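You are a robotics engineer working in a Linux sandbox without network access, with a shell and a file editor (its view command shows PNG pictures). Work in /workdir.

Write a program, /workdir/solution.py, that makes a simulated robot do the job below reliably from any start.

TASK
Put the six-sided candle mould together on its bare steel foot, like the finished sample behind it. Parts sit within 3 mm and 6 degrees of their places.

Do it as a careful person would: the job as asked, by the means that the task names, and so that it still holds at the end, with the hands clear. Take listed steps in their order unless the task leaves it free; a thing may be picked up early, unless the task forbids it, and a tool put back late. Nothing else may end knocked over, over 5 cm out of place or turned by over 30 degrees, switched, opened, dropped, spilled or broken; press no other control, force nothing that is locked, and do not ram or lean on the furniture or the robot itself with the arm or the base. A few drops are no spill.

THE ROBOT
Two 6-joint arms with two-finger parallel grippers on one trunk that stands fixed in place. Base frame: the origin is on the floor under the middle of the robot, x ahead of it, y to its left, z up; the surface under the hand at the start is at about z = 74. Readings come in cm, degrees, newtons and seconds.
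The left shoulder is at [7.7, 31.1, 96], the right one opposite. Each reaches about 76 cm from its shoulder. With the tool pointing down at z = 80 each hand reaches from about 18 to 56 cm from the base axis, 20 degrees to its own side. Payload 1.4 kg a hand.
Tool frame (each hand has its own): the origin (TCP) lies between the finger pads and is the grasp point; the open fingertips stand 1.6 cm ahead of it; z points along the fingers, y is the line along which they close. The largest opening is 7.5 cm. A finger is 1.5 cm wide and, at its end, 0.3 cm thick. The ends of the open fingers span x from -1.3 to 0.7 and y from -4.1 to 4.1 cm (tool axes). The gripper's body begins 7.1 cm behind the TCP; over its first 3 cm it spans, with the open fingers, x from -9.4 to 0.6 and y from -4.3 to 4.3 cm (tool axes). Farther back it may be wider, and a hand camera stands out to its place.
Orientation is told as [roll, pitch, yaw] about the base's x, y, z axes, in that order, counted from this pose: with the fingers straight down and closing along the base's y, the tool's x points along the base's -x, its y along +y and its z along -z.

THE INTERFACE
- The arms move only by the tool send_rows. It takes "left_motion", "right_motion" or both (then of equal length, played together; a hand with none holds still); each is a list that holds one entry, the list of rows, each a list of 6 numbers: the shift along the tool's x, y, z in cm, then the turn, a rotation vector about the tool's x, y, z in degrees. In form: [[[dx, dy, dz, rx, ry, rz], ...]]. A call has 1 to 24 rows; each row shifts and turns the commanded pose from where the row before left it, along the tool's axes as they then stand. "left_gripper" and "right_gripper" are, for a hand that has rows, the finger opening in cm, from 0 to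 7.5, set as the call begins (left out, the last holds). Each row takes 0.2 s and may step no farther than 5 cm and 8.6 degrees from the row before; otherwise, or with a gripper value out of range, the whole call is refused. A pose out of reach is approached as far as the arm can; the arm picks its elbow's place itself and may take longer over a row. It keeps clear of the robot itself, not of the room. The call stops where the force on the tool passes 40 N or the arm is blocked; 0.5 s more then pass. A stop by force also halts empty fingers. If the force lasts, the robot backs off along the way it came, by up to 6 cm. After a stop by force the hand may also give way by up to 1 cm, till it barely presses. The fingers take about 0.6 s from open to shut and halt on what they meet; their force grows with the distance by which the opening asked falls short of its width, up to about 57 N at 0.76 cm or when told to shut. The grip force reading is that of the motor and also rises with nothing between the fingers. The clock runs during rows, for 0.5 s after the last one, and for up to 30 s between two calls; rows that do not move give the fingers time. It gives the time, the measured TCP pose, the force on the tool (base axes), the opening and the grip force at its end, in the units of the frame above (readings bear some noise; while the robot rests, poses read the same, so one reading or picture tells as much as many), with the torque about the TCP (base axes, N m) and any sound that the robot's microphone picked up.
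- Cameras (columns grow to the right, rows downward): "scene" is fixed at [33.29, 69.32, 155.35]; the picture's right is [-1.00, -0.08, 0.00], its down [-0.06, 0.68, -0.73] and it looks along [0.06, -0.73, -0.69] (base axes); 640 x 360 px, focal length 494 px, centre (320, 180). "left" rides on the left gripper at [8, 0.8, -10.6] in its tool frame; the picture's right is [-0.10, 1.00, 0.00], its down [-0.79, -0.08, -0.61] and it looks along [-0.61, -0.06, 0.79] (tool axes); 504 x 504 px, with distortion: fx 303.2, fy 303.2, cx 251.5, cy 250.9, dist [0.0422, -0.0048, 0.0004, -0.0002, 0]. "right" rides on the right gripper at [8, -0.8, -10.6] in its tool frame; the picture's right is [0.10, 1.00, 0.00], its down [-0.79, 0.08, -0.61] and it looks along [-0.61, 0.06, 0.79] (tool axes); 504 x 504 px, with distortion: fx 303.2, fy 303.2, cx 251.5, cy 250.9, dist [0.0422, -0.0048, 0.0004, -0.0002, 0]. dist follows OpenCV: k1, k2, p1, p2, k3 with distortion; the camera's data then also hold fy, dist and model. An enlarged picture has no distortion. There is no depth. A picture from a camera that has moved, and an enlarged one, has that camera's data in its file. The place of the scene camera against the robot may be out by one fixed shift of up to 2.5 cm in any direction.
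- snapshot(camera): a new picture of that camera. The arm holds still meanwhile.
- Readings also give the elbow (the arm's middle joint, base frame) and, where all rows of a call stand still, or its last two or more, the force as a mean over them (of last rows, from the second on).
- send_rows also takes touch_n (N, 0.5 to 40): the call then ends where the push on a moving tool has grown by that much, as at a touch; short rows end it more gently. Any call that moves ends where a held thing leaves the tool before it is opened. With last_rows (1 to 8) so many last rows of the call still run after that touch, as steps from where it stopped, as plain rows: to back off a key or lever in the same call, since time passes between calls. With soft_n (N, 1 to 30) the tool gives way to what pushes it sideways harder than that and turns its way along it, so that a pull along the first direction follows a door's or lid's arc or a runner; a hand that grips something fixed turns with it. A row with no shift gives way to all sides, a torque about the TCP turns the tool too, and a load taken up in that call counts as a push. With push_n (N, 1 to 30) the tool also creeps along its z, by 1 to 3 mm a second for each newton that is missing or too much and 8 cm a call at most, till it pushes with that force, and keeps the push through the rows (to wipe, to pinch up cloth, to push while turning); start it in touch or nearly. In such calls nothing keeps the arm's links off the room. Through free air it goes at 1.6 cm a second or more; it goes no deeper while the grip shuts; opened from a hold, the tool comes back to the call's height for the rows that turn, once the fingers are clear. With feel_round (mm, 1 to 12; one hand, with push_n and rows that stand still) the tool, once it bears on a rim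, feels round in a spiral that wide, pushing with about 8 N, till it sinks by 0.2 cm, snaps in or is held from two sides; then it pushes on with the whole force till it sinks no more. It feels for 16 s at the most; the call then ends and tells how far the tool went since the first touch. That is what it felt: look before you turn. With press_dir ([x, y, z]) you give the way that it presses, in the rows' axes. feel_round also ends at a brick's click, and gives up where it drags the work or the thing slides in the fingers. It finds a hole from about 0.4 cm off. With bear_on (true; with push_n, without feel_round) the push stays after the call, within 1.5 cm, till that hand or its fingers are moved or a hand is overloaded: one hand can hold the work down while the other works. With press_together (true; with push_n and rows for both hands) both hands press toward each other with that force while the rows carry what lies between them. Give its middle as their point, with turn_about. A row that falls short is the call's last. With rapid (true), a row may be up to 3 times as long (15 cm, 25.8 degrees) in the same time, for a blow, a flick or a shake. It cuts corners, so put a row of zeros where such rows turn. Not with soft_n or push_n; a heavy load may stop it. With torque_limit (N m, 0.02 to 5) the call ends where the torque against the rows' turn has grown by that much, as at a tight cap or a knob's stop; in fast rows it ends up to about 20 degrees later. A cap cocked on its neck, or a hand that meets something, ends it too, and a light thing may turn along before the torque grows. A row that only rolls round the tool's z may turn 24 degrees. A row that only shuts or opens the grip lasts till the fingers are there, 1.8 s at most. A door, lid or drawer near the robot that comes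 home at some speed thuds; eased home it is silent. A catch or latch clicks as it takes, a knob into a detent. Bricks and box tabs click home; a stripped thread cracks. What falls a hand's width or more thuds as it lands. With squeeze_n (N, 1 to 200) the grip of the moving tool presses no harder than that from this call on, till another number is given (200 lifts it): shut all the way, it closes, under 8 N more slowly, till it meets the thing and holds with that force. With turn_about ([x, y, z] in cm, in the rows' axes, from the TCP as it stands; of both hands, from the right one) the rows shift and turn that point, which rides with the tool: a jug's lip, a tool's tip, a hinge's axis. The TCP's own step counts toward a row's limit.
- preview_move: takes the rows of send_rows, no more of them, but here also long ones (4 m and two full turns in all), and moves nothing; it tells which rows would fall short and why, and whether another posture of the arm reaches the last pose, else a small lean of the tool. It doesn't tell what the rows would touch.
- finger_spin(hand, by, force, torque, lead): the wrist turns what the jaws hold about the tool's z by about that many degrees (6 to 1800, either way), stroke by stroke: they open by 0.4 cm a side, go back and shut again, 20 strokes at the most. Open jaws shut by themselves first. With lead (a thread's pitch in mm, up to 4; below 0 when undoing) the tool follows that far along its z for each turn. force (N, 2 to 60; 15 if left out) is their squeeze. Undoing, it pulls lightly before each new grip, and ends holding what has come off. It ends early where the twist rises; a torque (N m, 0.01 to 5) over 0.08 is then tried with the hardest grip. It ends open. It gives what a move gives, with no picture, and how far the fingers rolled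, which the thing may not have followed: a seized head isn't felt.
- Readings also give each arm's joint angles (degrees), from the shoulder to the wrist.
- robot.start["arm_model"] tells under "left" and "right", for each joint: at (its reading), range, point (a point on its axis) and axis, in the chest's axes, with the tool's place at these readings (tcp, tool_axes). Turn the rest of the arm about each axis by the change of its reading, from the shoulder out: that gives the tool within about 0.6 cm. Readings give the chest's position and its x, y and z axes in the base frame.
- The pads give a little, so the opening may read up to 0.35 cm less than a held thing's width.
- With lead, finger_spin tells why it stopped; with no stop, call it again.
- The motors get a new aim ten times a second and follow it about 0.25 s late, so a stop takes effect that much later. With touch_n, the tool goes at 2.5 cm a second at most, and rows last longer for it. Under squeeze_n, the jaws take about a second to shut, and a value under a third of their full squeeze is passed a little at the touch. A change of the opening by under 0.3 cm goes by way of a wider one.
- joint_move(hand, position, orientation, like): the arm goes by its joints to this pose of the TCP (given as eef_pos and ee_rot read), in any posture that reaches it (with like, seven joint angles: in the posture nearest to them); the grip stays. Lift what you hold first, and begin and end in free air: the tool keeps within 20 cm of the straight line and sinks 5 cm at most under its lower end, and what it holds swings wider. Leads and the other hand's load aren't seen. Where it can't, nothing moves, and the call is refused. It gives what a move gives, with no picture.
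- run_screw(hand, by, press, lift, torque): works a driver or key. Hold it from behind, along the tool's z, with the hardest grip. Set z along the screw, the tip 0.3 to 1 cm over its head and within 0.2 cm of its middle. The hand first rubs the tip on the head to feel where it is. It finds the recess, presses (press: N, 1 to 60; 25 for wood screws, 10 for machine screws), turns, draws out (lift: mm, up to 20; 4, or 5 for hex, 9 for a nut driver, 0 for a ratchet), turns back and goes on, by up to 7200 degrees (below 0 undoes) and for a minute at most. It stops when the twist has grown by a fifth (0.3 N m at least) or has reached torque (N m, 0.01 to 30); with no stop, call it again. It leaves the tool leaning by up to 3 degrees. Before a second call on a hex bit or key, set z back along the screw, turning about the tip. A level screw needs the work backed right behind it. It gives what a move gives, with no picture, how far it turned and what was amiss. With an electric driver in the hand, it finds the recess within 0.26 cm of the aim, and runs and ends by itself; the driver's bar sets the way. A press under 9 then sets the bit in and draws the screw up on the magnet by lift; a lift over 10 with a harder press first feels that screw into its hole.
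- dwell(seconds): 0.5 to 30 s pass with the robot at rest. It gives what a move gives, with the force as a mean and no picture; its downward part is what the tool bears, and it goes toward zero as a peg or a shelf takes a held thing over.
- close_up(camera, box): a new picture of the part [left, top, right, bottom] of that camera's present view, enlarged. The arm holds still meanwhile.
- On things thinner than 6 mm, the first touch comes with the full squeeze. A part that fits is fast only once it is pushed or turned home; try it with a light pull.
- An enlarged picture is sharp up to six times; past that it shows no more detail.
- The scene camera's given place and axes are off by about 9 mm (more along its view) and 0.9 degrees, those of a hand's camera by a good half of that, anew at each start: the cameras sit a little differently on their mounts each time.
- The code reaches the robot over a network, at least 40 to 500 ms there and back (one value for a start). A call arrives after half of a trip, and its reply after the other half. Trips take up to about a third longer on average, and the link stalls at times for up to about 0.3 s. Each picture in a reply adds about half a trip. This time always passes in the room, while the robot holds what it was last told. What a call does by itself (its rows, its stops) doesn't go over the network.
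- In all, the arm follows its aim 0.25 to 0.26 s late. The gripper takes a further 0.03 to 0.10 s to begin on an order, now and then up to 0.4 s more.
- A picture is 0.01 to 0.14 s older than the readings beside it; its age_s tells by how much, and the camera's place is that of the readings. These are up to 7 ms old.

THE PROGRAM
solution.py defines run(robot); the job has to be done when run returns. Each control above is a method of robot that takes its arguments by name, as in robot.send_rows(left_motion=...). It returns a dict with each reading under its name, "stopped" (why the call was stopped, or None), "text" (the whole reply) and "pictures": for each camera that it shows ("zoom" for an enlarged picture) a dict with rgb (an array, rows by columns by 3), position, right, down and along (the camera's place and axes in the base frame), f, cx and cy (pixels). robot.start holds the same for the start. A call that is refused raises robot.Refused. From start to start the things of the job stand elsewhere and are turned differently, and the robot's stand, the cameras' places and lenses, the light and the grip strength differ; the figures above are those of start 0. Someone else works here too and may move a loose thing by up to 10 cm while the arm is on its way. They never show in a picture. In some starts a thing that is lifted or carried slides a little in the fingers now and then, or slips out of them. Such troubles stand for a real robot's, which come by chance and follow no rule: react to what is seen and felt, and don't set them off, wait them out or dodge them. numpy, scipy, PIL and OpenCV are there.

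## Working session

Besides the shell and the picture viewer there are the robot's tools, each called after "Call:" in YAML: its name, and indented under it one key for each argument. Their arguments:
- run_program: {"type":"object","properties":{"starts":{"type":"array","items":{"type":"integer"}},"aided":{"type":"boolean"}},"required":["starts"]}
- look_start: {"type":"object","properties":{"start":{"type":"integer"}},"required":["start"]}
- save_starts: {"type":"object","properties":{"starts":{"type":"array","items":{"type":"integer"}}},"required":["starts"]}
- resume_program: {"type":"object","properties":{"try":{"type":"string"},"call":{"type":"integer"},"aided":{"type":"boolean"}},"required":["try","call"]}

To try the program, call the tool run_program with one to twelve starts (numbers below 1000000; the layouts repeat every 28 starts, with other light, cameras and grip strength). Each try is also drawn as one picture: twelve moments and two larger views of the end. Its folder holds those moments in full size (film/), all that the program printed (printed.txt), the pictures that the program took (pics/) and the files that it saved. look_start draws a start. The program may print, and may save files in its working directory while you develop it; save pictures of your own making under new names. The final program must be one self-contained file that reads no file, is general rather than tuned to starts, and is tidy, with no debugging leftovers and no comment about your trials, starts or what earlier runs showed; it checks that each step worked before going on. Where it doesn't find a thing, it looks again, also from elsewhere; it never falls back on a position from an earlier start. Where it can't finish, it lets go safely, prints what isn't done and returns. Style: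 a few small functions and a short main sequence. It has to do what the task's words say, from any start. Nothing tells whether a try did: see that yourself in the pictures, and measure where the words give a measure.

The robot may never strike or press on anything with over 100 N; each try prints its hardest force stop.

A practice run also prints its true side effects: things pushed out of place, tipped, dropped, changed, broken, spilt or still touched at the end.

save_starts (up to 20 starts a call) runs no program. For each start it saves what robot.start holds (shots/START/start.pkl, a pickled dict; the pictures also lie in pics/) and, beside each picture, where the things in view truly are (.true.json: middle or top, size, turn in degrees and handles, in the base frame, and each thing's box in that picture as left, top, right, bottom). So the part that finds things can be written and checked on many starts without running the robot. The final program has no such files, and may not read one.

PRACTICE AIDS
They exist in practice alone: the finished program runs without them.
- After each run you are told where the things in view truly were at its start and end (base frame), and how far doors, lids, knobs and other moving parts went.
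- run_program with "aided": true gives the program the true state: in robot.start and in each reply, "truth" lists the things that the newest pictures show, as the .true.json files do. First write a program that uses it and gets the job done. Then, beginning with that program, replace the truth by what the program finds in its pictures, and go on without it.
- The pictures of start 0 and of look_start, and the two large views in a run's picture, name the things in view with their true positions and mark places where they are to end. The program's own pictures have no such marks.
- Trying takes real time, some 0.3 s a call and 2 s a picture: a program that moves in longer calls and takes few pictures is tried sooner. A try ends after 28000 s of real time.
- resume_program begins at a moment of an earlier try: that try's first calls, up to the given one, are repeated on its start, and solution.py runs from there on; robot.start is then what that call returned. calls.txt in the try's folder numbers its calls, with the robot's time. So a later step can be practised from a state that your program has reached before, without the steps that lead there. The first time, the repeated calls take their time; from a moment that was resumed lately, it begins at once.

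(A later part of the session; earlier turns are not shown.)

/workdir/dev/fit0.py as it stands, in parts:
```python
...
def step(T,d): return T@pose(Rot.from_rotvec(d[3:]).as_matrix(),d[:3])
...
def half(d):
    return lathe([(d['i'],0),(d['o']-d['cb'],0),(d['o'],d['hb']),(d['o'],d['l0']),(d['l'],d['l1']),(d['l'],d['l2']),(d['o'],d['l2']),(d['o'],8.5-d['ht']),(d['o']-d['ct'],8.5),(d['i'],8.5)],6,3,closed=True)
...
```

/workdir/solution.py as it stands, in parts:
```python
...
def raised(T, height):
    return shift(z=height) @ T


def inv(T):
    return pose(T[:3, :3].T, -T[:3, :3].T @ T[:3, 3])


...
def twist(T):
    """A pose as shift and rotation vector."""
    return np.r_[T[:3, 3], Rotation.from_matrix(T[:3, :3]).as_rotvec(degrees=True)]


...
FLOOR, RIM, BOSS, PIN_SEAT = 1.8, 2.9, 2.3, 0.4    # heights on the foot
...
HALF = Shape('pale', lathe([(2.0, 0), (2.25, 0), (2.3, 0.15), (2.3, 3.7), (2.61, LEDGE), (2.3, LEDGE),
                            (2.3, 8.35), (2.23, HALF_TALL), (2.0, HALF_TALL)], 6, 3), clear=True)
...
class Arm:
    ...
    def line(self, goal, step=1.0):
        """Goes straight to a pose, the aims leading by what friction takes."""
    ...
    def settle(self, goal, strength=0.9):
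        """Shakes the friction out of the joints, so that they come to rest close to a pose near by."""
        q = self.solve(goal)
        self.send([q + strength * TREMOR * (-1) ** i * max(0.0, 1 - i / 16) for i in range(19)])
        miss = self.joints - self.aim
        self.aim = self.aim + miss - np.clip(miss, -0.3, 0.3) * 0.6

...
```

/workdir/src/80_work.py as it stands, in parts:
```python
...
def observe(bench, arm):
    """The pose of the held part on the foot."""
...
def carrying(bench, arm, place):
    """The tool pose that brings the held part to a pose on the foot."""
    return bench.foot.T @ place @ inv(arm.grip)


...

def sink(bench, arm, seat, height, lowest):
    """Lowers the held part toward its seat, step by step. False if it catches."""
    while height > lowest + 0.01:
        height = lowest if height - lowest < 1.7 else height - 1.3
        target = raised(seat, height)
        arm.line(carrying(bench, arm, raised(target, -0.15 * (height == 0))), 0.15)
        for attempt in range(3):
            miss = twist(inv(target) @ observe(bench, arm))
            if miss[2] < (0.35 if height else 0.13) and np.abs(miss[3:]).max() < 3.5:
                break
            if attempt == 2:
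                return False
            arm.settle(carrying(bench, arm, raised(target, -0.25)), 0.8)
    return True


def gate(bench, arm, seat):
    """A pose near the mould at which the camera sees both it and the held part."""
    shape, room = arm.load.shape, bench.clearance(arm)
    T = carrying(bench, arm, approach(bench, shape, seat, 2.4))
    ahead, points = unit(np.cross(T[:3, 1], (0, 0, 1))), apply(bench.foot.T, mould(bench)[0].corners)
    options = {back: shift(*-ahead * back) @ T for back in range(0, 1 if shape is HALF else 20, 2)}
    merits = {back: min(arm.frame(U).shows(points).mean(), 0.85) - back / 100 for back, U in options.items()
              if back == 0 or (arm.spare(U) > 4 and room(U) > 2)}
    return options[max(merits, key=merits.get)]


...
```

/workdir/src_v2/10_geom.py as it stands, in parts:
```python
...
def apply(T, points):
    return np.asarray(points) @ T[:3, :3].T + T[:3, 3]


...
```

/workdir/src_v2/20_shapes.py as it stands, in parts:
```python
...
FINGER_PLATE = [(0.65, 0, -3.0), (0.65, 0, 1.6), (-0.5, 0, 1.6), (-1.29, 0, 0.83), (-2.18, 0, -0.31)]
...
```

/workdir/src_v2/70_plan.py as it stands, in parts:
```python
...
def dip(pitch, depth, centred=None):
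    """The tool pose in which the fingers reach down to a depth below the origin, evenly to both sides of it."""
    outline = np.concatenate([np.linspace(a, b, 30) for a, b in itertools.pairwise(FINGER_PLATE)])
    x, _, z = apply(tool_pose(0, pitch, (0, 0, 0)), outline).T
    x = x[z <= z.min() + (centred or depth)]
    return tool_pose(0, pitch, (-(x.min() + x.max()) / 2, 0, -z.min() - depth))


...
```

```bash
cd /workdir; cat dev/build.py dev/debug.py dev/drop.py tr; ls runs dev
```

```text
import glob,sys
fs=sorted(glob.glob('/workdir/src/[1-8]*.py'))+['/workdir/dev/'+a for a in sys.argv[1:]]
open('/workdir/solution.py','w').write(''.join(open(f).read() for f in fs))

# ---- development only
import pickle, time, traceback
np.set_printoptions(precision=2,suppress=True,linewidth=200)
NAMES={FOOT:'foot',HALF:'half',COLLAR:'collar',CAP:'cap',PIN:'pin',BLOCK:'block',SAMPLE:'sample'}
DBG={'n':0,'log':open('trace.txt','w'),'fits':[],'t':0,'calls':0,'depth':0}
def log(*a):
    print(f"{DBG['calls']:4d} {DBG['t']:6.1f}"+' '*DBG['depth'],*a,file=DBG['log'],flush=True)
_fit=fit
def _draw(v,shape,T,text):
    img=v.rgb.copy()
    for a,b in v.pixels(apply(T,visible_edges(shape,T,v)[0])):
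        cv2.line(img,tuple(((a+(b-a)*.3)*16).astype(int)),tuple(((a+(b-a)*.7)*16).astype(int)),(255,255,0),1,cv2.LINE_AA,4)
    cv2.putText(img,text,(3,14),0,.5,(0,255,0),1)
    return img
def fit(shape,guess,views,*a,**k):
    t=time.time();T,m=_fit(shape,guess,views,*a,**k)
    DBG['n']+=1;n=DBG['n'];name=NAMES.get(shape,'mould' if shape.paint=='pale' else 'fingers')
    c=shift(*shape.middle)
    log(f'fit#{n} {name} m={m:.2f} d={twist(inv(guess@c)@T@c)} at={T[:3,3]} tilt={tilt(T):.1f} vis={[round(float(visible_edges(shape,T,v)[2]),2) for v in views]} {time.time()-t:.1f}s')
    cv2.imwrite(f'fit{n:03d}.jpg',np.hstack([_draw(v,shape,T,f'{n} {name} {m:.2f}') for v in views])[:,:,::-1],[1,80])
    DBG['fits'].append((n,name,guess,T,m,a,k,[(v.pic_id,v.camera,v.blockers.astype(np.float16) if 0 else None) for v in views]))
    return T,m
_vinit=View.__init__
def _vi(self,picture,*a):
    _vinit(self,picture,*a);self.pic_id=picture.get('id')
View.__init__=_vi
def _wrap(owner,name,show=None):
    get=(lambda:owner[name]) if isinstance(owner,dict) else (lambda:getattr(owner,name))
    f=get()
    def g(*a,**k):
        d=' '.join(x.name if isinstance(x,Thing) else x.side if isinstance(x,Arm) else '%s%s'%(x[:3,3],'') if isinstance(x,np.ndarray) and x.shape==(4,4) else '%.2f'%x if isinstance(x,(int,float)) else '' for x in a)
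        log('>',name,d);DBG['depth']+=1
        try: r=f(*a,**k)
        except Exception as e:
            log('!',name,repr(e));raise
        finally: DBG['depth']-=1
        if show: log('<',name,show(r,*a))
        return r
    owner.__setitem__(name,g) if isinstance(owner,dict) else setattr(owner,name,g)
G=globals()
for n,s in dict(pick=lambda r,b,a,p,g:f'opening {a.opening}',insert=None,align=None,sink=lambda r,*a:r,check=lambda r,*a:r,observe=lambda r,*a:twist(r@inv(pose(rot('z',round(heading(r[:2,0])/20)*20)))),
    next_move=lambda m,*a:f'{m.part.name} {m.arm.side} cost {m.cost:.1f} final {m.final} q={m.arm.solve(m.part.T@grasps(m.part.shape)[m.index].pose).round()} idx {m.index} pitch {180-tilt(m.part.T@grasps(m.part.shape)[m.index].pose):.0f}',
    adjust=lambda r,arms,s:f'{r[:3,3]} {heading(r[:2,0]):.1f} {arms[0].offset} {arms[1].offset}',put_down=None,seek=lambda r,*a:r,confirm=lambda r,*a:'%.2f'%r[1],survey=None,find_pin=lambda r,*a:r,recheck=None,verify=None,astray=lambda r,*a:[p.name for p in r],free_hand=None,locate=None,let_go=None,lose=None,assemble=None).items():
    if n!='check':_wrap(G,n,s)
for n,s in dict(travel=None,visit=None).items():_wrap(Bench,n,s)
for n in ('line','settle'):_wrap(Arm,n,lambda r,a,g,*x:f'miss {a.tool[:3,3]-g[:3,3]} {apart(a.tool,g)[1]:.1f}')
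_wrap(Arm,'fingers',lambda r,a,*x:a.opening)
class Spy:
    def __init__(s,robot): s.r=robot;s.start=robot.start;s.Refused=robot.Refused
    def __getattr__(s,name):
        def call(**k):
            r=getattr(s.r,name)(**k);DBG['calls']+=1;DBG['t']=r.get('time',DBG['t'])
            for p in r.get('pictures',{}).values(): p['id']=DBG['calls']
            if r.get('stopped'): log('STOPPED',r['stopped'])
            extra=[l for l in r['text'].split('\n') if any(w in l.lower() for w in('sound','heard','thud','click','reach','slip','left the'))]
            if extra: log('TEXT',extra)
            if r.get('truth') and name!='send_rows':
                now=[(t['name'].split()[-1],t['centre'],t.get('yaw'),t.get('tilt')) for t in r['truth'] if any(w in t['name'] for w in('half','collar','cap','pin','foot'))]
                new=[x for x in now if str(x) not in DBG.setdefault('seen',set())]
                DBG['seen']|={str(x) for x in new}
                if new: log('TRUTH',*new)
            return r
        return call
_run=run
def run(robot):
    t=time.time()
    try: _run(Spy(robot))
    except Exception:
        log(traceback.format_exc());print(traceback.format_exc()[-120:])
    print('calls',DBG['calls'],'fits',DBG['n'],'real %.0f cpu %.0f'%(time.time()-t,time.process_time()))

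PLAN={(28.17, 42.92, 95.65, 31.65, -23.51, 101.62): ('half', 0, 'lift'), (30.18, 14.17, 100.29, 27.61, -43.87, 95.88): ('half', 0, 'swing'), (26.79, 4.89, 96.11, 36.03, -29.12, 96.01): ('half', 0, 'gate'), (30.25, 13.93, 96.0, 30.53, -13.39, 95.98): ('collar', 0, 'lift'), (35.52, 17.57, 96.11, 29.77, -14.87, 102.29): ('collar', 0, 'swing'), (32.07, 9.07, 96.02, 34.42, -19.47, 96.02): ('collar', 0, 'gate'), (27.91, 43.7, 95.88, 28.18, -17.4, 102.42): ('pin', 0, 'lift'), (27.38, 3.19, 96.19, 34.13, -31.97, 96.0): ('pin', 0, 'swing'), (26.64, 6.05, 96.04, 32.33, -22.54, 95.95): ('pin', 0, 'gate'), (25.94, 8.3, 101.27, 37.6, -21.55, 95.97): ('cap', 0, 'lift'), (34.42, 19.18, 96.03, 31.0, -12.14, 99.18): ('cap', 0, 'swing'), (26.01, 46.36, 101.32, 30.28, -14.08, 96.02): ('half', 1, 'swing'), (27.12, 4.16, 96.12, 30.57, -24.81, 99.87): ('half', 1, 'gate'), (27.05, 3.48, 96.17, 32.47, -22.68, 101.26): ('cap', 0, 'gate'), (27.79, 43.76, 95.92, 33.23, -21.47, 96.0): ('half', 1, 'lift'), (27.28, 2.56, 96.08, 30.06, -25.54, 95.99): ('pin', 0, 'swing'), (31.41, 24.23, 100.11, 29.6, -40.83, 95.63): ('half', 0, 'swing'), (32.36, 22.72, 95.98, 31.13, -11.85, 96.08): ('cap', 0, 'swing'), (27.95, 18.81, 101.84, 28.41, -42.62, 98.6): ('pin', 0, 'lift'), (31.87, 23.67, 96.0, 32.1, -8.7, 96.02): ('collar', 0, 'swing'), (32.03, 9.23, 96.04, 36.87, -25.82, 96.01): ('half', 1, 'swing'), (34.48, 18.46, 95.91, 27.86, -43.72, 95.75): ('pin', 0, 'align'), (32.71, 21.89, 95.93, 28.2, -43.36, 95.79): ('cap', 0, 'align'), (28.01, 18.15, 101.22, 31.31, -11.3, 95.92): ('half', 1, 'align'), (32.34, 8.8, 96.03, 29.42, -55.81, 96.11): ('collar', 0, 'align'), (26.72, 6.63, 96.01, 29.34, -15.85, 102.2): ('half', 0, 'align'), (26.23, 46.36, 98.23, 35.09, -17.95, 95.97): ('pin', 0, 'gate'), (28.6, 17.71, 100.87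, 29.45, -41.49, 95.86): ('half', 0, 'lift')}
_send=Arm.send
DROP={'done':False,'picks':collections.Counter(),'plan':None}
def _drop(arm):
    DROP['done']=True;log('FORCED DROP',arm.load.name,DROP['plan'],arm.tool[:3,3]);print('forced drop',DROP['plan'])
    z={arm.side+'_motion':[[[0]*6]*4]}
    arm.robot.send_rows(**z,**{arm.side+'_gripper':min(7.5,arm.opening+1.2)})
    arm.note(arm.robot.send_rows(**z,**{arm.side+'_gripper':0},squeeze_n=40))
    arm.aim=arm.joints
    raise Trouble('the arm stopped: the thing left the tool')
def send(self,aims,*a,**k):
    if DROP['plan'] is None:
        st=self.robot.start;me=np.r_[st['left_eef_pos'],st['right_eef_pos']]
        DROP['plan']=PLAN[min(PLAN,key=lambda key:np.abs(me-key).sum())]
    name,n,phase=DROP['plan']
    stack=[f.name for f in traceback.extract_stack()]
    if self.load and not DROP['done'] and name in self.load.name and 'fingers' not in stack:
        if self.load not in DROP['picks']: DROP['picks'][self.load]=len(DROP['picks'])
        if DROP['picks'][self.load]==n:
            if phase=='lift' and 'rise' in stack or phase=='align' and 'settle' in stack or phase=='gate' and 'swing' in stack:
                _send(self,aims,*a,**k);_drop(self)
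            if phase=='swing' and 'swing' in stack:
                _send(self,[self.aim*.65+aims[-1]*.35],*a,**k);_drop(self)
    return _send(self,aims,*a,**k)
Arm.send=send
#!/bin/bash
# tr run start from to
cut -c1-175 runs/$1_start$2/trace.txt | grep -v '> line\|> settle\|> fingers\|> observe\|> confirm\|< confirm\|File "\|\^\^\|try: ' | awk -v a=$3 -v b=$4 '$1+0>=a && $1+0<=b' | sed 's/  */ /g; s/ [0-9.]*s$//'
dev:
base0.py
base1.py
body_data.pkl
build.py
debug.py
drop.py
fit0.py
foot.pkl
half.pkl
kin.py
kin_check.py
layouts.py
lib.py
m1.out
m2.out
meas.py
meas2.py
meas3.py
meas4.py
meas5.py
mock.py
slides.py
t0.py
t0b.py
t21.py
t_body.py
t_body2.py
t_cal.py
t_cal2.py
t_fing.py
t_foot.out
t_foot.py
t_gate.py
t_park.py
t_reach.py
t_search.py
x_body.py
x_move.py

runs:
002_start1
004_start6
004_start8
005_start24
006_start24
007_start24
008_start24
009_start0
009_start11
009_start18
009_start4
009_start6
009_start9
010_start24
010_start9
011_start24
011_start9
012_start24
012_start9
013_start24
014_start24
015_start24
016_start0
016_start10
016_start13
016_start6
017_start1
017_start10
017_start12
017_start13
017_start14
017_start15
017_start16
017_start2
017_start3
017_start5
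017_start6
017_start7
018_start13
018_start14
018_start2
018_start21
018_start5
018_start6
019_start5
020_start5
021_start5
022_start0
022_start17
022_start19
022_start20
022_start21
022_start22
022_start23
022_start25
022_start26
022_start27
022_start4
022_start5
023_start1
023_start10
023_start11
023_start12
023_start15
023_start16
023_start18
023_start24
023_start3
023_start7
023_start8
023_start9
```

```bash
cd /workdir; grep -n "sink\|next_move\|! " runs/023_start12/trace.txt | cut -c1-150 | head -50; cat runs/023_start12/printed.txt | head -20
```

```text
134:  37   89.4  > next_move 
135:  37   89.4  < next_move first half left cost 1.1 final True q=[-28.  40.  90.  18. -12. -17.] idx 37 pitch 36
206:  64  147.8   > sink  left [0.  0.  1.8] 1.60 0.00
216:  67  153.2   < sink True
231:  71  160.2  > next_move 
232:  71  160.2  < next_move second half right cost 0.5 final True q=[54. 55. 62. 38.  7.  9.] idx 4 pitch 29
319: 106  235.8   > sink  right [0.  0.  1.8] 1.60 0.00
347: 115  253.6   < sink False
389: 128  281.6   > sink  right [0.  0.  1.8] 1.60 0.00
417: 137  300.3   < sink False
448: 147  321.6   > sink  right [0.  0.  1.8] 1.60 0.00
474: 156  340.4   < sink False
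514: 169  368.1   > sink  right [0.  0.  1.8] 1.60 0.00
539: 178  386.6   < sink False
540: 178  386.6   ! insert Trouble('the second half does not go in')
541: 178  386.6  ! assemble Trouble('the second half does not go in')
582: 193  427.8  > next_move 
583: 193  427.8  < next_move second half right cost 0.1 final True q=[46. 49. 70. 42.  7. 13.] idx 3 pitch 22
660: 222  504.7   > sink  right [0.  0.  1.8] 1.60 0.00
671: 225  510.4   < sink True
689: 229  517.4  > next_move 
690: 229  517.4  < next_move collar right cost 0.3 final True q=[ 36.  34. 116.  15.  13.  30.] idx 4 pitch 22
784: 266  597.5   > sink  right [0.  0.  5.8] 5.00 0.00
820: 278  614.9   < sink True
833: 282  623.6  > next_move 
834: 282  623.6  < next_move wick pin right cost 0.9 final True q=[14. 42. 77. 36. -0. -7.] idx 12 pitch 29
860: 298  661.6    ! line Trouble('the arm stopped: the thing left the tool')
861: 298  661.6   ! pick Trouble('the arm stopped: the thing left the tool')
862: 298  661.6  ! assemble Trouble('the arm stopped: the thing left the tool')
882: 304  667.8  > next_move 
883: 304  667.8  < next_move wick pin right cost 0.9 final True q=[18. 41. 77. 37. 12. 13.] idx 4 pitch 30
949: 333  731.4   > sink  right [0.  0.  0.4] 2.50 0.35
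967: 339  740.6   < sink True
981: 343  748.0  > next_move 
982: 343  748.0  < next_move cap right cost 0.2 final True q=[ 14.  38. 109.  14.   1.  -3.] idx 4 pitch 22
1057: 374  813.6   > sink  right [0.  0.  9.4] 3.90 1.40
1082: 383  829.4   < sink True
1110: 393  849.3   > sink  right [0.  0.  9.4] 1.40 0.00
1119: 396  854.6   < sink True
the second half does not go in
forced drop ('pin', 0, 'lift')
the arm stopped: the thing left the tool
The mould is together.
calls 401 fits 369 real 1419 cpu 159
```

```bash
cd /workdir; sed -n '232,420p' runs/023_start12/trace.txt | cut -c1-190 | grep -v '> line\|> settle\|> fingers\|> observe\|> confirm\|< confirm' | sed 's/  */ /g; s/ [0-9.]*s$//' | tail -110
```

```text
 92 207.2 < observe [ 0.4 -2.92 5.48 -0.16 -0.82 0.38]
 93 210.8 < line miss [-0.02 -0.15 -0.05] 0.4
 93 210.8 > align right [-0. -0.12 3.4 ]
 94 212.7 < line miss [-0.1 -0.13 -0. ] 0.3
 95 217.2 < settle miss [-0.2 -0.04 -0.13] 0.4
 96 217.2 TRUTH ('half', [48.4, -6.2, 81.5], 90.0, 0)
 96 217.2 fit#92 mould m=0.74 d=[-0.12 -0.01 0.1 -0.21 -0.19 -0.19] at=[51.49 -5.43 74.15] tilt=0.2 vis=[0.39]
 97 217.2 fit#93 mould m=0.81 d=[ 0.19 -0.53 -0.41 -0.33 0.07 0.4 ] at=[50.93 -5.62 73.74] tilt=0.4 vis=[0.52]
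 97 217.2 fit#94 half m=0.71 d=[-0.01 0.01 0.03 -0.03 -0.01 -0.14] at=[51.14 -5.59 77.37] tilt=0.3 vis=[0.92, 0.92]
 97 217.2 < observe [ 0.14 -0.35 3.22 -0.13 0.16 0.17]
 98 223.3 < settle miss [0.05 0.04 0.3 ] 0.2
 99 223.3 TRUTH ('half', [48.7, -6.0, 81.9], 90.0, 0)
 99 223.3 fit#95 mould m=0.74 d=[ 0.01 -0.04 -0.01 -0.13 -0.01 0.04] at=[51.44 -5.45 74.14] tilt=0.2 vis=[0.41]
 100 223.3 fit#96 mould m=0.81 d=[ 0.18 -0.51 -0.38 -0.21 0.04 0.34] at=[50.92 -5.62 73.76] tilt=0.4 vis=[0.55]
 100 223.3 fit#97 half m=0.67 d=[-0. 0. 0. -0.01 0.03 0.12] at=[51.44 -5.42 77.86] tilt=0.2 vis=[0.92, 0.92]
 100 223.3 fit#98 half m=0.67 d=[-0.01 0. 0. -0.02 0.05 0.12] at=[51.44 -5.42 77.86] tilt=0.2 vis=[0.92, 0.92]
 100 223.3 < observe [-0.04 -0.01 3.72 0.27 -0.06 0.02]
 101 229.7 < settle miss [ 0.04 -0.16 -0.24] 0.2
 102 229.7 TRUTH ('half', [48.6, -6.2, 81.4], 90.0, 0) ('half', [51.4, -6.0, 80.0], -90.0, 0)
 102 229.7 fit#99 mould m=0.73 d=[ 0. -0. 0.04 -0.07 -0.04 -0.02] at=[51.43 -5.45 74.18] tilt=0.2 vis=[0.39]
 103 229.7 fit#100 mould m=0.79 d=[ 0.13 -0.51 -0.4 -0.36 0.01 -0.03] at=[50.88 -5.58 73.78] tilt=0.5 vis=[0.53]
 103 229.7 fit#101 half m=0.69 d=[-0.01 0.02 0.02 -0.03 -0.03 0.03] at=[51.29 -5.63 77.32] tilt=0.3 vis=[0.92, 0.91]
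 103 229.7 < observe [ 0.17 -0.15 3.14 -0.1 -0.04 0.12]
 104 235.8 < settle miss [ 0.06 0.09 -0.11] 0.2
 105 235.8 TRUTH ('half', [48.7, -5.9, 81.6], 90.0, 0)
 105 235.8 fit#102 mould m=0.71 d=[-0.03 -0. 0. 0.01 0.03 0.06] at=[51.43 -5.42 74.18] tilt=0.2 vis=[0.42]
 106 235.8 fit#103 mould m=0.80 d=[ 0.17 -0.51 -0.41 -0.34 -0.03 0.05] at=[50.88 -5.6 73.78] tilt=0.5 vis=[0.52]
 106 235.8 fit#104 half m=0.66 d=[-0. 0. 0. -0.05 -0.01 0.09] at=[51.4 -5.36 77.51] tilt=0.1 vis=[0.92, 0.91]
 106 235.8 fit#105 half m=0.66 d=[-0. 0. 0. -0.05 -0.01 0.09] at=[51.4 -5.36 77.51] tilt=0.1 vis=[0.92, 0.91]
 106 235.8 < observe [-0.07 -0.04 3.32 0.04 -0.08 0.21]
 106 235.8 > sink right [0. 0. 1.8] 1.60 0.00
 107 241.2 < line miss [-0.04 0.05 0.71] 0.1
 108 241.2 TRUTH ('half', [48.7, -5.9, 80.7], 90.0, 0)
 108 241.2 fit#106 mould m=0.73 d=[ 0.04 -0.02 -0.07 0.06 -0.03 -0.07] at=[51.42 -5.47 74.12] tilt=0.1 vis=[0.44]
 109 241.2 fit#107 mould m=0.76 d=[ 0.15 -0.48 -0.35 -0.44 -0.04 -0.17] at=[50.9 -5.62 73.76] tilt=0.5 vis=[0.48]
 109 241.2 fit#108 half m=0.64 d=[-0.01 0.01 0. -0.01 -0. 0.23] at=[51.42 -5.39 76.55] tilt=0.1 vis=[0.89, 0.84]
 109 241.2 fit#109 half m=0.64 d=[-0.01 0.01 0. -0.01 -0. 0.23] at=[51.42 -5.39 76.55] tilt=0.1 vis=[0.89, 0.84]
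 109 241.2 < observe [-0.08 -0. 2.43 0.07 -0. 0.38]
 110 247.4 < settle miss [-0.08 0.12 0.87] 0.7
 111 247.4 TRUTH ('half', [48.7, -6.0, 80.6], 90.0, 0)
 111 247.4 fit#110 mould m=0.74 d=[-0.08 0.02 0. 0.04 0.05 -0.02] at=[51.44 -5.38 74.12] tilt=0.2 vis=[0.43]
 112 247.4 fit#111 mould m=0.76 d=[ 0.21 -0.53 -0.34 -0.5 -0.1 -0.17] at=[50.87 -5.6 73.78] tilt=0.5 vis=[0.47]
 112 247.4 fit#112 half m=0.63 d=[-0.01 0. 0. -0.02 0.1 -0.11] at=[51.47 -5.35 76.53] tilt=0.6 vis=[0.89, 0.84]
 112 247.4 fit#113 half m=0.63 d=[-0.01 0. 0. -0.02 0.1 -0.11] at=[51.47 -5.35 76.53] tilt=0.6 vis=[0.89, 0.84]
 112 247.4 < observe [-0.04 0.03 2.41 0.57 -0.02 -0.23]
 113 253.6 < settle miss [ 0.02 -0.01 0.82] 0.4
 114 253.6 TRUTH ('half', [48.7, -5.9, 80.6], 90.0, 0) ('half', [51.4, -6.0, 80.1], -90.0, 0)
 114 253.6 fit#114 mould m=0.73 d=[ 0.07 -0. 0. -0.04 -0.16 -0.03] at=[51.44 -5.46 74.12] tilt=0.1 vis=[0.43]
 115 253.6 fit#115 mould m=0.71 d=[ 0.13 -0.51 -0.35 -0.58 -0.03 -0.39] at=[50.88 -5.6 73.77] tilt=0.7 vis=[0.48]
 115 253.6 fit#116 half m=0.64 d=[-0.02 0.01 0.01 -0.05 0.14 0.01] at=[51.49 -5.43 76.52] tilt=0.4 vis=[0.89, 0.84]
 115 253.6 fit#117 half m=0.64 d=[-0.02 0.01 0.01 -0.05 0.14 0. ] at=[51.49 -5.43 76.52] tilt=0.4 vis=[0.89, 0.84]
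 115 253.6 < observe [-0.03 0.05 2.4 0.46 -0.06 0. ]
 115 253.6 < sink False
 115 253.6 > align right [-0. -0.12 3.4 ]
 116 257.2 < line miss [ 0.08 0.06 -0.63] 0.1
 117 261.8 < settle miss [ 0.11 0.07 -0.89] 0.1
 118 261.8 TRUTH ('half', [48.7, -6.0, 80.7], 90.0, 1)
 118 261.8 fit#118 mould m=0.72 d=[-0.07 -0.02 0.02 -0.06 0.11 -0. ] at=[51.41 -5.39 74.14] tilt=0.2 vis=[0.43]
 119 261.8 fit#119 mould m=0.75 d=[ 0.24 -0.5 -0.36 -0.43 -0.03 -0.2 ] at=[50.87 -5.63 73.78] tilt=0.6 vis=[0.48]
 119 261.8 fit#120 half m=0.66 d=[ 0.02 -0. -0.01 0.13 -0.12 -0.13] at=[51.41 -5.36 76.61] tilt=0.4 vis=[0.92, 0.84]
 119 261.8 fit#121 half m=0.66 d=[ 0.02 -0. -0.01 0.13 -0.12 -0.14] at=[51.41 -5.36 76.61] tilt=0.4 vis=[0.92, 0.84]
 119 261.8 < observe [-0.03 -0.01 2.47 -0.21 -0.02 -0.19]
 120 268.2 < settle miss [-0.01 -0.02 -0.72] 0.6
 121 268.2 TRUTH ('half', [48.6, -6.1, 80.9], 90.0, 1)
 121 268.2 fit#122 mould m=0.69 d=[-0.03 -0.02 0.02 0.13 -0.03 0. ] at=[51.4 -5.36 74.16] tilt=0.1 vis=[0.39]
 122 268.2 fit#123 mould m=0.77 d=[ 0.25 -0.5 -0.38 -0.51 0.02 -0.19] at=[50.86 -5.61 73.78] tilt=0.5 vis=[0.49]
 122 268.2 fit#124 half m=0.67 d=[ 0.01 -0. -0.01 0.06 -0.05 0.14] at=[51.21 -5.42 76.82] tilt=0.8 vis=[0.89, 0.84]
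 122 268.2 fit#125 half m=0.68 d=[ 0.01 -0. -0.01 0.05 -0.06 0.17] at=[51.21 -5.42 76.82] tilt=0.8 vis=[0.89, 0.84]
 122 268.2 < observe [ 0.06 -0.2 2.66 -0.8 -0.15 0.36]
 123 274.6 < settle miss [-0.22 -0.17 -0.48] 0.6
 124 274.6 TRUTH ('half', [48.3, -6.1, 81.2], 89.0, 1)
 124 274.6 fit#126 mould m=0.66 d=[ 0.03 0.04 0.02 -0.04 0. -0.04] at=[51.44 -5.38 74.18] tilt=0.1 vis=[0.36]
 124 274.6 fit#127 mould m=0.66 d=[ 0.03 0.04 0.02 -0.04 0. -0.05] at=[51.44 -5.38 74.18] tilt=0.1 vis=[0.36]
 124 274.6 fit#128 mould m=0.66 d=[ 0.03 0.04 0.02 -0.04 -0. -0.05] at=[51.44 -5.38 74.18] tilt=0.1 vis=[0.36]
 125 274.6 fit#129 mould m=0.76 d=[ 0.24 -0.53 -0.4 -0.45 0. -0.18] at=[50.87 -5.62 73.78] tilt=0.5 vis=[0.5]
 125 274.6 fit#130 half m=0.67 d=[ 0.01 -0.01 -0. 0.08 0.05 -0.25] at=[50.99 -5.57 77.09] tilt=0.6 vis=[0.92, 0.91]
 125 274.6 fit#131 half m=0.67 d=[ 0.01 -0.01 -0. 0.08 0.05 -0.25] at=[50.99 -5.57 77.09] tilt=0.6 vis=[0.92, 0.91]
 125 274.6 < observe [ 0.18 -0.45 2.91 -0.51 -0.33 -0.42]
 126 281.6 < settle miss [0.06 0.06 0.04] 0.1
 127 281.6 TRUTH ('half', [48.7, -6.0, 81.7], 90.0, 0)
 127 281.6 fit#132 mould m=0.68 d=[ 0.01 -0.02 0.01 -0.09 0.11 0.13] at=[51.41 -5.39 74.18] tilt=0.2 vis=[0.41]
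 128 281.6 fit#133 mould m=0.80 d=[ 0.23 -0.52 -0.41 -0.35 -0.08 0.01] at=[50.86 -5.63 73.77] tilt=0.5 vis=[0.53]
 128 281.6 fit#134 half m=0.66 d=[-0. 0.01 0.01 -0.05 0.02 -0.07] at=[51.38 -5.37 77.62] tilt=0.0 vis=[0.92, 0.91]
 128 281.6 fit#135 half m=0.66 d=[-0. 0.01 0.01 -0.05 0.02 -0.08] at=[51.38 -5.37 77.62] tilt=0.0 vis=[0.92, 0.91]
 128 281.6 < observe [-0.03 -0.04 3.44 0.18 -0.19 -0.1 ]
 128 281.6 > sink right [0. 0. 1.8] 1.60 0.00
 129 287.3 < line miss [-0.01 -0.04 0.66] 0.6
 130 287.3 fit#136 mould m=0.74 d=[ 0.13 0.06 -0.06 -0.01 -0.05 -0.1 ] at=[51.47 -5.52 74.12] tilt=0.2 vis=[0.43]
 131 287.3 fit#137 mould m=0.76 d=[ 0.1 -0.57 -0.35 -0.44 -0.11 -0.2 ] at=[50.86 -5.63 73.77] tilt=0.6 vis=[0.48]
 131 287.3 fit#138 half m=0.65 d=[-0.01 0.01 0. -0.05 -0.03 0.26] at=[51.49 -5.45 76.5 ] tilt=0.5 vis=[0.88, 0.84]
 131 287.3 fit#139 half m=0.65 d=[-0.01 0.01 0. -0.05 -0.03 0.27] at=[51.49 -5.45 76.5 ] tilt=0.5 vis=[0.88, 0.84]
 131 287.3 < observe [-0.07 0.01 2.38 0.51 0.11 0.15]
 132 293.8 < settle miss [-0.05 0.12 0.87] 0.4
 133 293.8 TRUTH ('half', [51.4, -6.0, 80.1], -90.0, 1)
 133 293.8 fit#140 mould m=0.69 d=[-0.07 -0.04 0.06 -0.07 0.09 -0.04] at=[51.43 -5.44 74.19] tilt=0.3 vis=[0.43]
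 134 293.8 fit#141 mould m=0.73 d=[ 0.15 -0.55 -0.4 -0.49 -0.21 -0.32] at=[50.83 -5.61 73.79] tilt=0.7 vis=[0.47]
 134 293.8 fit#142 half m=0.65 d=[-0.02 0.02 0.02 -0.07 0.09 0.01] at=[51.47 -5.4 76.58] tilt=0.4 vis=[0.89, 0.84]
 134 293.8 fit#143 half m=0.65 d=[-0.02 0.02 0.02 -0.07 0.09 0.01] at=[51.47 -5.4 76.58] tilt=0.4 vis=[0.89, 0.84]
 134 293.8 < observe [-0.05 0.03 2.4 0.43 0.11 0.23]
 135 300.3 < settle miss [-0.01 0.09 0.78] 0.4
 136 300.3 TRUTH ('half', [48.8, -5.9, 80.6], 90.0, 0)
 136 300.3 fit#144 mould m=0.68 d=[-0.03 0.03 -0.01 0.04 -0.28 0.02] at=[51.46 -5.44 74.18] tilt=0.2 vis=[0.43]
 137 300.3 fit#145 mould m=0.68 d=[ 0.18 -0.56 -0.39 -0.56 -0.01 -0.53] at=[50.85 -5.62 73.79] tilt=0.7 vis=[0.48]
 137 300.3 fit#146 mould m=0.68 d=[ 0.19 -0.55 -0.4 -0.53 -0.01 -0.51] at=[50.86 -5.63 73.78] tilt=0.7 vis=[0.48]
 137 300.3 fit#147 half m=0.64 d=[-0.01 0. 0.01 0.02 0.25 0.03] at=[51.5 -5.4 76.56] tilt=0.2 vis=[0.88, 0.84]
 137 300.3 fit#148 half m=0.64 d=[-0.01 0. 0.01 0.02 0.25 0.03] at=[51.5 -5.4 76.56] tilt=0.2 vis=[0.88, 0.84]
 137 300.3 < observe [-0.04 0.03 2.38 0.32 -0.11 0.16]
 137 300.3 < sink False
 137 300.3 > align right [-0. -0.12 3.4 ]
 138 304.3 < line miss [ 0.1 0.01 -0.69] 0.1
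```

```bash
cd /workdir; cat dev/lib.py | head -30; cat > /tmp/a.py <<'E'
import glob
src=''.join(open(f).read() for f in sorted(glob.glob('/workdir/src/[1-8]*.py')))
exec(src)
np.set_printoptions(precision=2,suppress=True)
for p in (1,8,15,22,29,36,43,50):
    T=dip(p,1.4)
    o=np.concatenate([np.linspace(a,b,200) for a,b in itertools.pairwise(FINGER_PLATE)])
    P=apply(T,o)
    out=[]
    for lev in (0,-0.3,-0.6,-0.8):
        x=P[P[:,2]<=lev,0]; out.append((x.min().round(2),x.max().round(2)))
    print(p,T[:3,3],*[f'{a} {b} |' for a,b in out])
E
python /tmp/a.py; grep -h "next_move.*half" runs/02[23]*/trace.txt runs/01[78]*/trace.txt | grep '<' | awk '{print $5,$(NF-2),$NF}' | sort | uniq -c | sort -k2,2 -k3n | head -80
```

```text
import glob,pickle,json,time,os,sys
for f in sorted(glob.glob('/workdir/src/[1-8]*.py')): exec(compile(open(f).read(),f,'exec'))
np.set_printoptions(precision=2,suppress=True,linewidth=160)
def cam_of(p): return pose(square(np.c_[p['right'],p['down'],p['along']]),p['position'])
def draw(v,items,sc=1.0,text=None):
    img=cv2.resize(v.rgb,None,fx=sc,fy=sc,interpolation=cv2.INTER_CUBIC)
    for it in items:
        shape,T=it[:2];col=it[2] if len(it)>2 else (255,255,0)
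        for a,b in (v.pixels(apply(T,visible_edges(shape,T,v)[0]))+.5)*sc-.5:
            cv2.line(img,tuple(((a+(b-a)*.3)*16).astype(int)),tuple(((a+(b-a)*.7)*16).astype(int)),col,1,cv2.LINE_AA,4)
    if text: cv2.putText(img,text,(3,14),0,.5,(255,255,0),1)
    return img
def mont(ims,n,name='/workdir/pics/m.png'):
    ims=list(ims)
    while len(ims)%n: ims.append(ims[0]*0)
    cv2.imwrite(name,np.vstack([np.hstack(ims[i:i+n]) for i in range(0,len(ims),n)])[:,:,::-1])
def eul(T): return Rotation.from_matrix(T[:3,:3]).as_euler('ZYX',degrees=True)
1 [-0.54  0.    0.21] -1.19 1.21 | -1.18 0.99 | -1.18 0.76 | -1.17 0.56 |
8 [-0.5   0.    0.27] -1.11 1.11 | -1.07 0.93 | -1.03 0.71 | -1.0 0.56 |
15 [-0.47  0.    0.31] -1.05 1.06 | -0.97 0.91 | -0.89 0.73 | -0.84 0.61 |
22 [-0.47  0.    0.33] -1.04 1.02 | -0.91 0.89 | -0.79 0.75 | -0.71 0.67 |
29 [-0.45  0.    0.31] -1.02 1.01 | -0.85 0.92 | -0.68 0.83 | -0.57 0.77 |
36 [-0.47  0.    0.28] -1.07 0.99 | -0.85 0.94 | -0.63 0.89 | -0.49 0.76 |
43 [-0.4   0.    0.21] -1.08 1.08 | -0.81 1.07 | -0.53 1.06 | -0.34 0.86 |
50 [-0.39  0.    0.13] -1.24 1.16 | -0.89 1.16 | -0.52 1.09 | -0.29 0.92 |
      1 first -41.] 15
      1 first -36.] 15
      1 first -18.] 29
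      2 first -14.] 15
      1 first -13.] 15
      1 first -9.] 15
      1 first -1.] 15
      1 first 2 15
      1 first 2 22
      1 first 3 22
      1 first 4 29
      1 first 4.] 15
      2 first 8 15
      4 first 10 15
      1 first 11 22
      1 first 12 29
      1 first 12.] 29
      1 first 13 36
      1 first 17.] 29
      1 first 19 22
      1 first 22 15
      1 first 25.] 15
      1 first 26 15
      1 first 34 15
      3 first 35 22
      1 first 36 29
      2 first 36 15
      1 first 37 22
      1 first 37 36
      3 first 42 15
      1 first 43 22
      1 first 47.] 15
      1 first 48 36
      1 first 49 30
      6 first 49 31
     10 first 50 4
      1 first 51.] 22
      1 second -78.] 22
      1 second -68.] 36
      1 second -65.] 15
      1 second -53.] 29
      1 second -35.] 22
      2 second 2 15
      2 second 3 22
      1 second 4 29
      1 second 5.] 29
      1 second 8 14
      1 second 9.] 29
      1 second 10 15
      1 second 11 22
      1 second 12.] 15
      1 second 15 15
      1 second 18 14
      1 second 19.] 22
      1 second 20 29
      1 second 24 29
      3 second 26 15
      1 second 28 29
      1 second 32 36
      2 second 35 22
      2 second 36 15
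      2 second 36 29
      1 second 38 43
      1 second 39.] 15
      5 second 42 15
      1 second 46 43
      1 second 57.] 14
      1 second 69.] 15
```

```bash
cd /workdir; python - <<'E'
p='src/80_work.py'
s=open(p).read()
old=s[s.index('def sink('):s.index('def gate(')]
new='''def sink(bench, arm, seat, height, lowest):
    """Lowers the held part toward its seat, step by step. False if it catches.

    A half whose lower end is inside the rim needs no more guiding, even if a finger holds it up on the other half.
    """
    while height > lowest + 0.01:
        height = lowest if height - lowest < 1.7 else height - 1.3
        target = raised(seat, height)
        arm.line(carrying(bench, arm, raised(target, -0.15 * (height == 0))), 0.15)
        for attempt in range(3):
            miss = twist(inv(target) @ observe(bench, arm))
            upright = np.abs(miss[3:]).max() < 3.5
            if upright and miss[2] < (0.35 if height else 0.13):
                break
            if attempt == 2:
                return upright and arm.load.shape is HALF and miss[2] < RIM - FLOOR - 0.38
            arm.settle(carrying(bench, arm, raised(target, -0.25)), 0.8)
    return True


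'''
s=s.replace(old,new)
open(p,'w').write(s)
E
python dev/build.py debug.py; python -c "import ast;ast.parse(open('/workdir/solution.py').read())"
```

```text
(no output)
```

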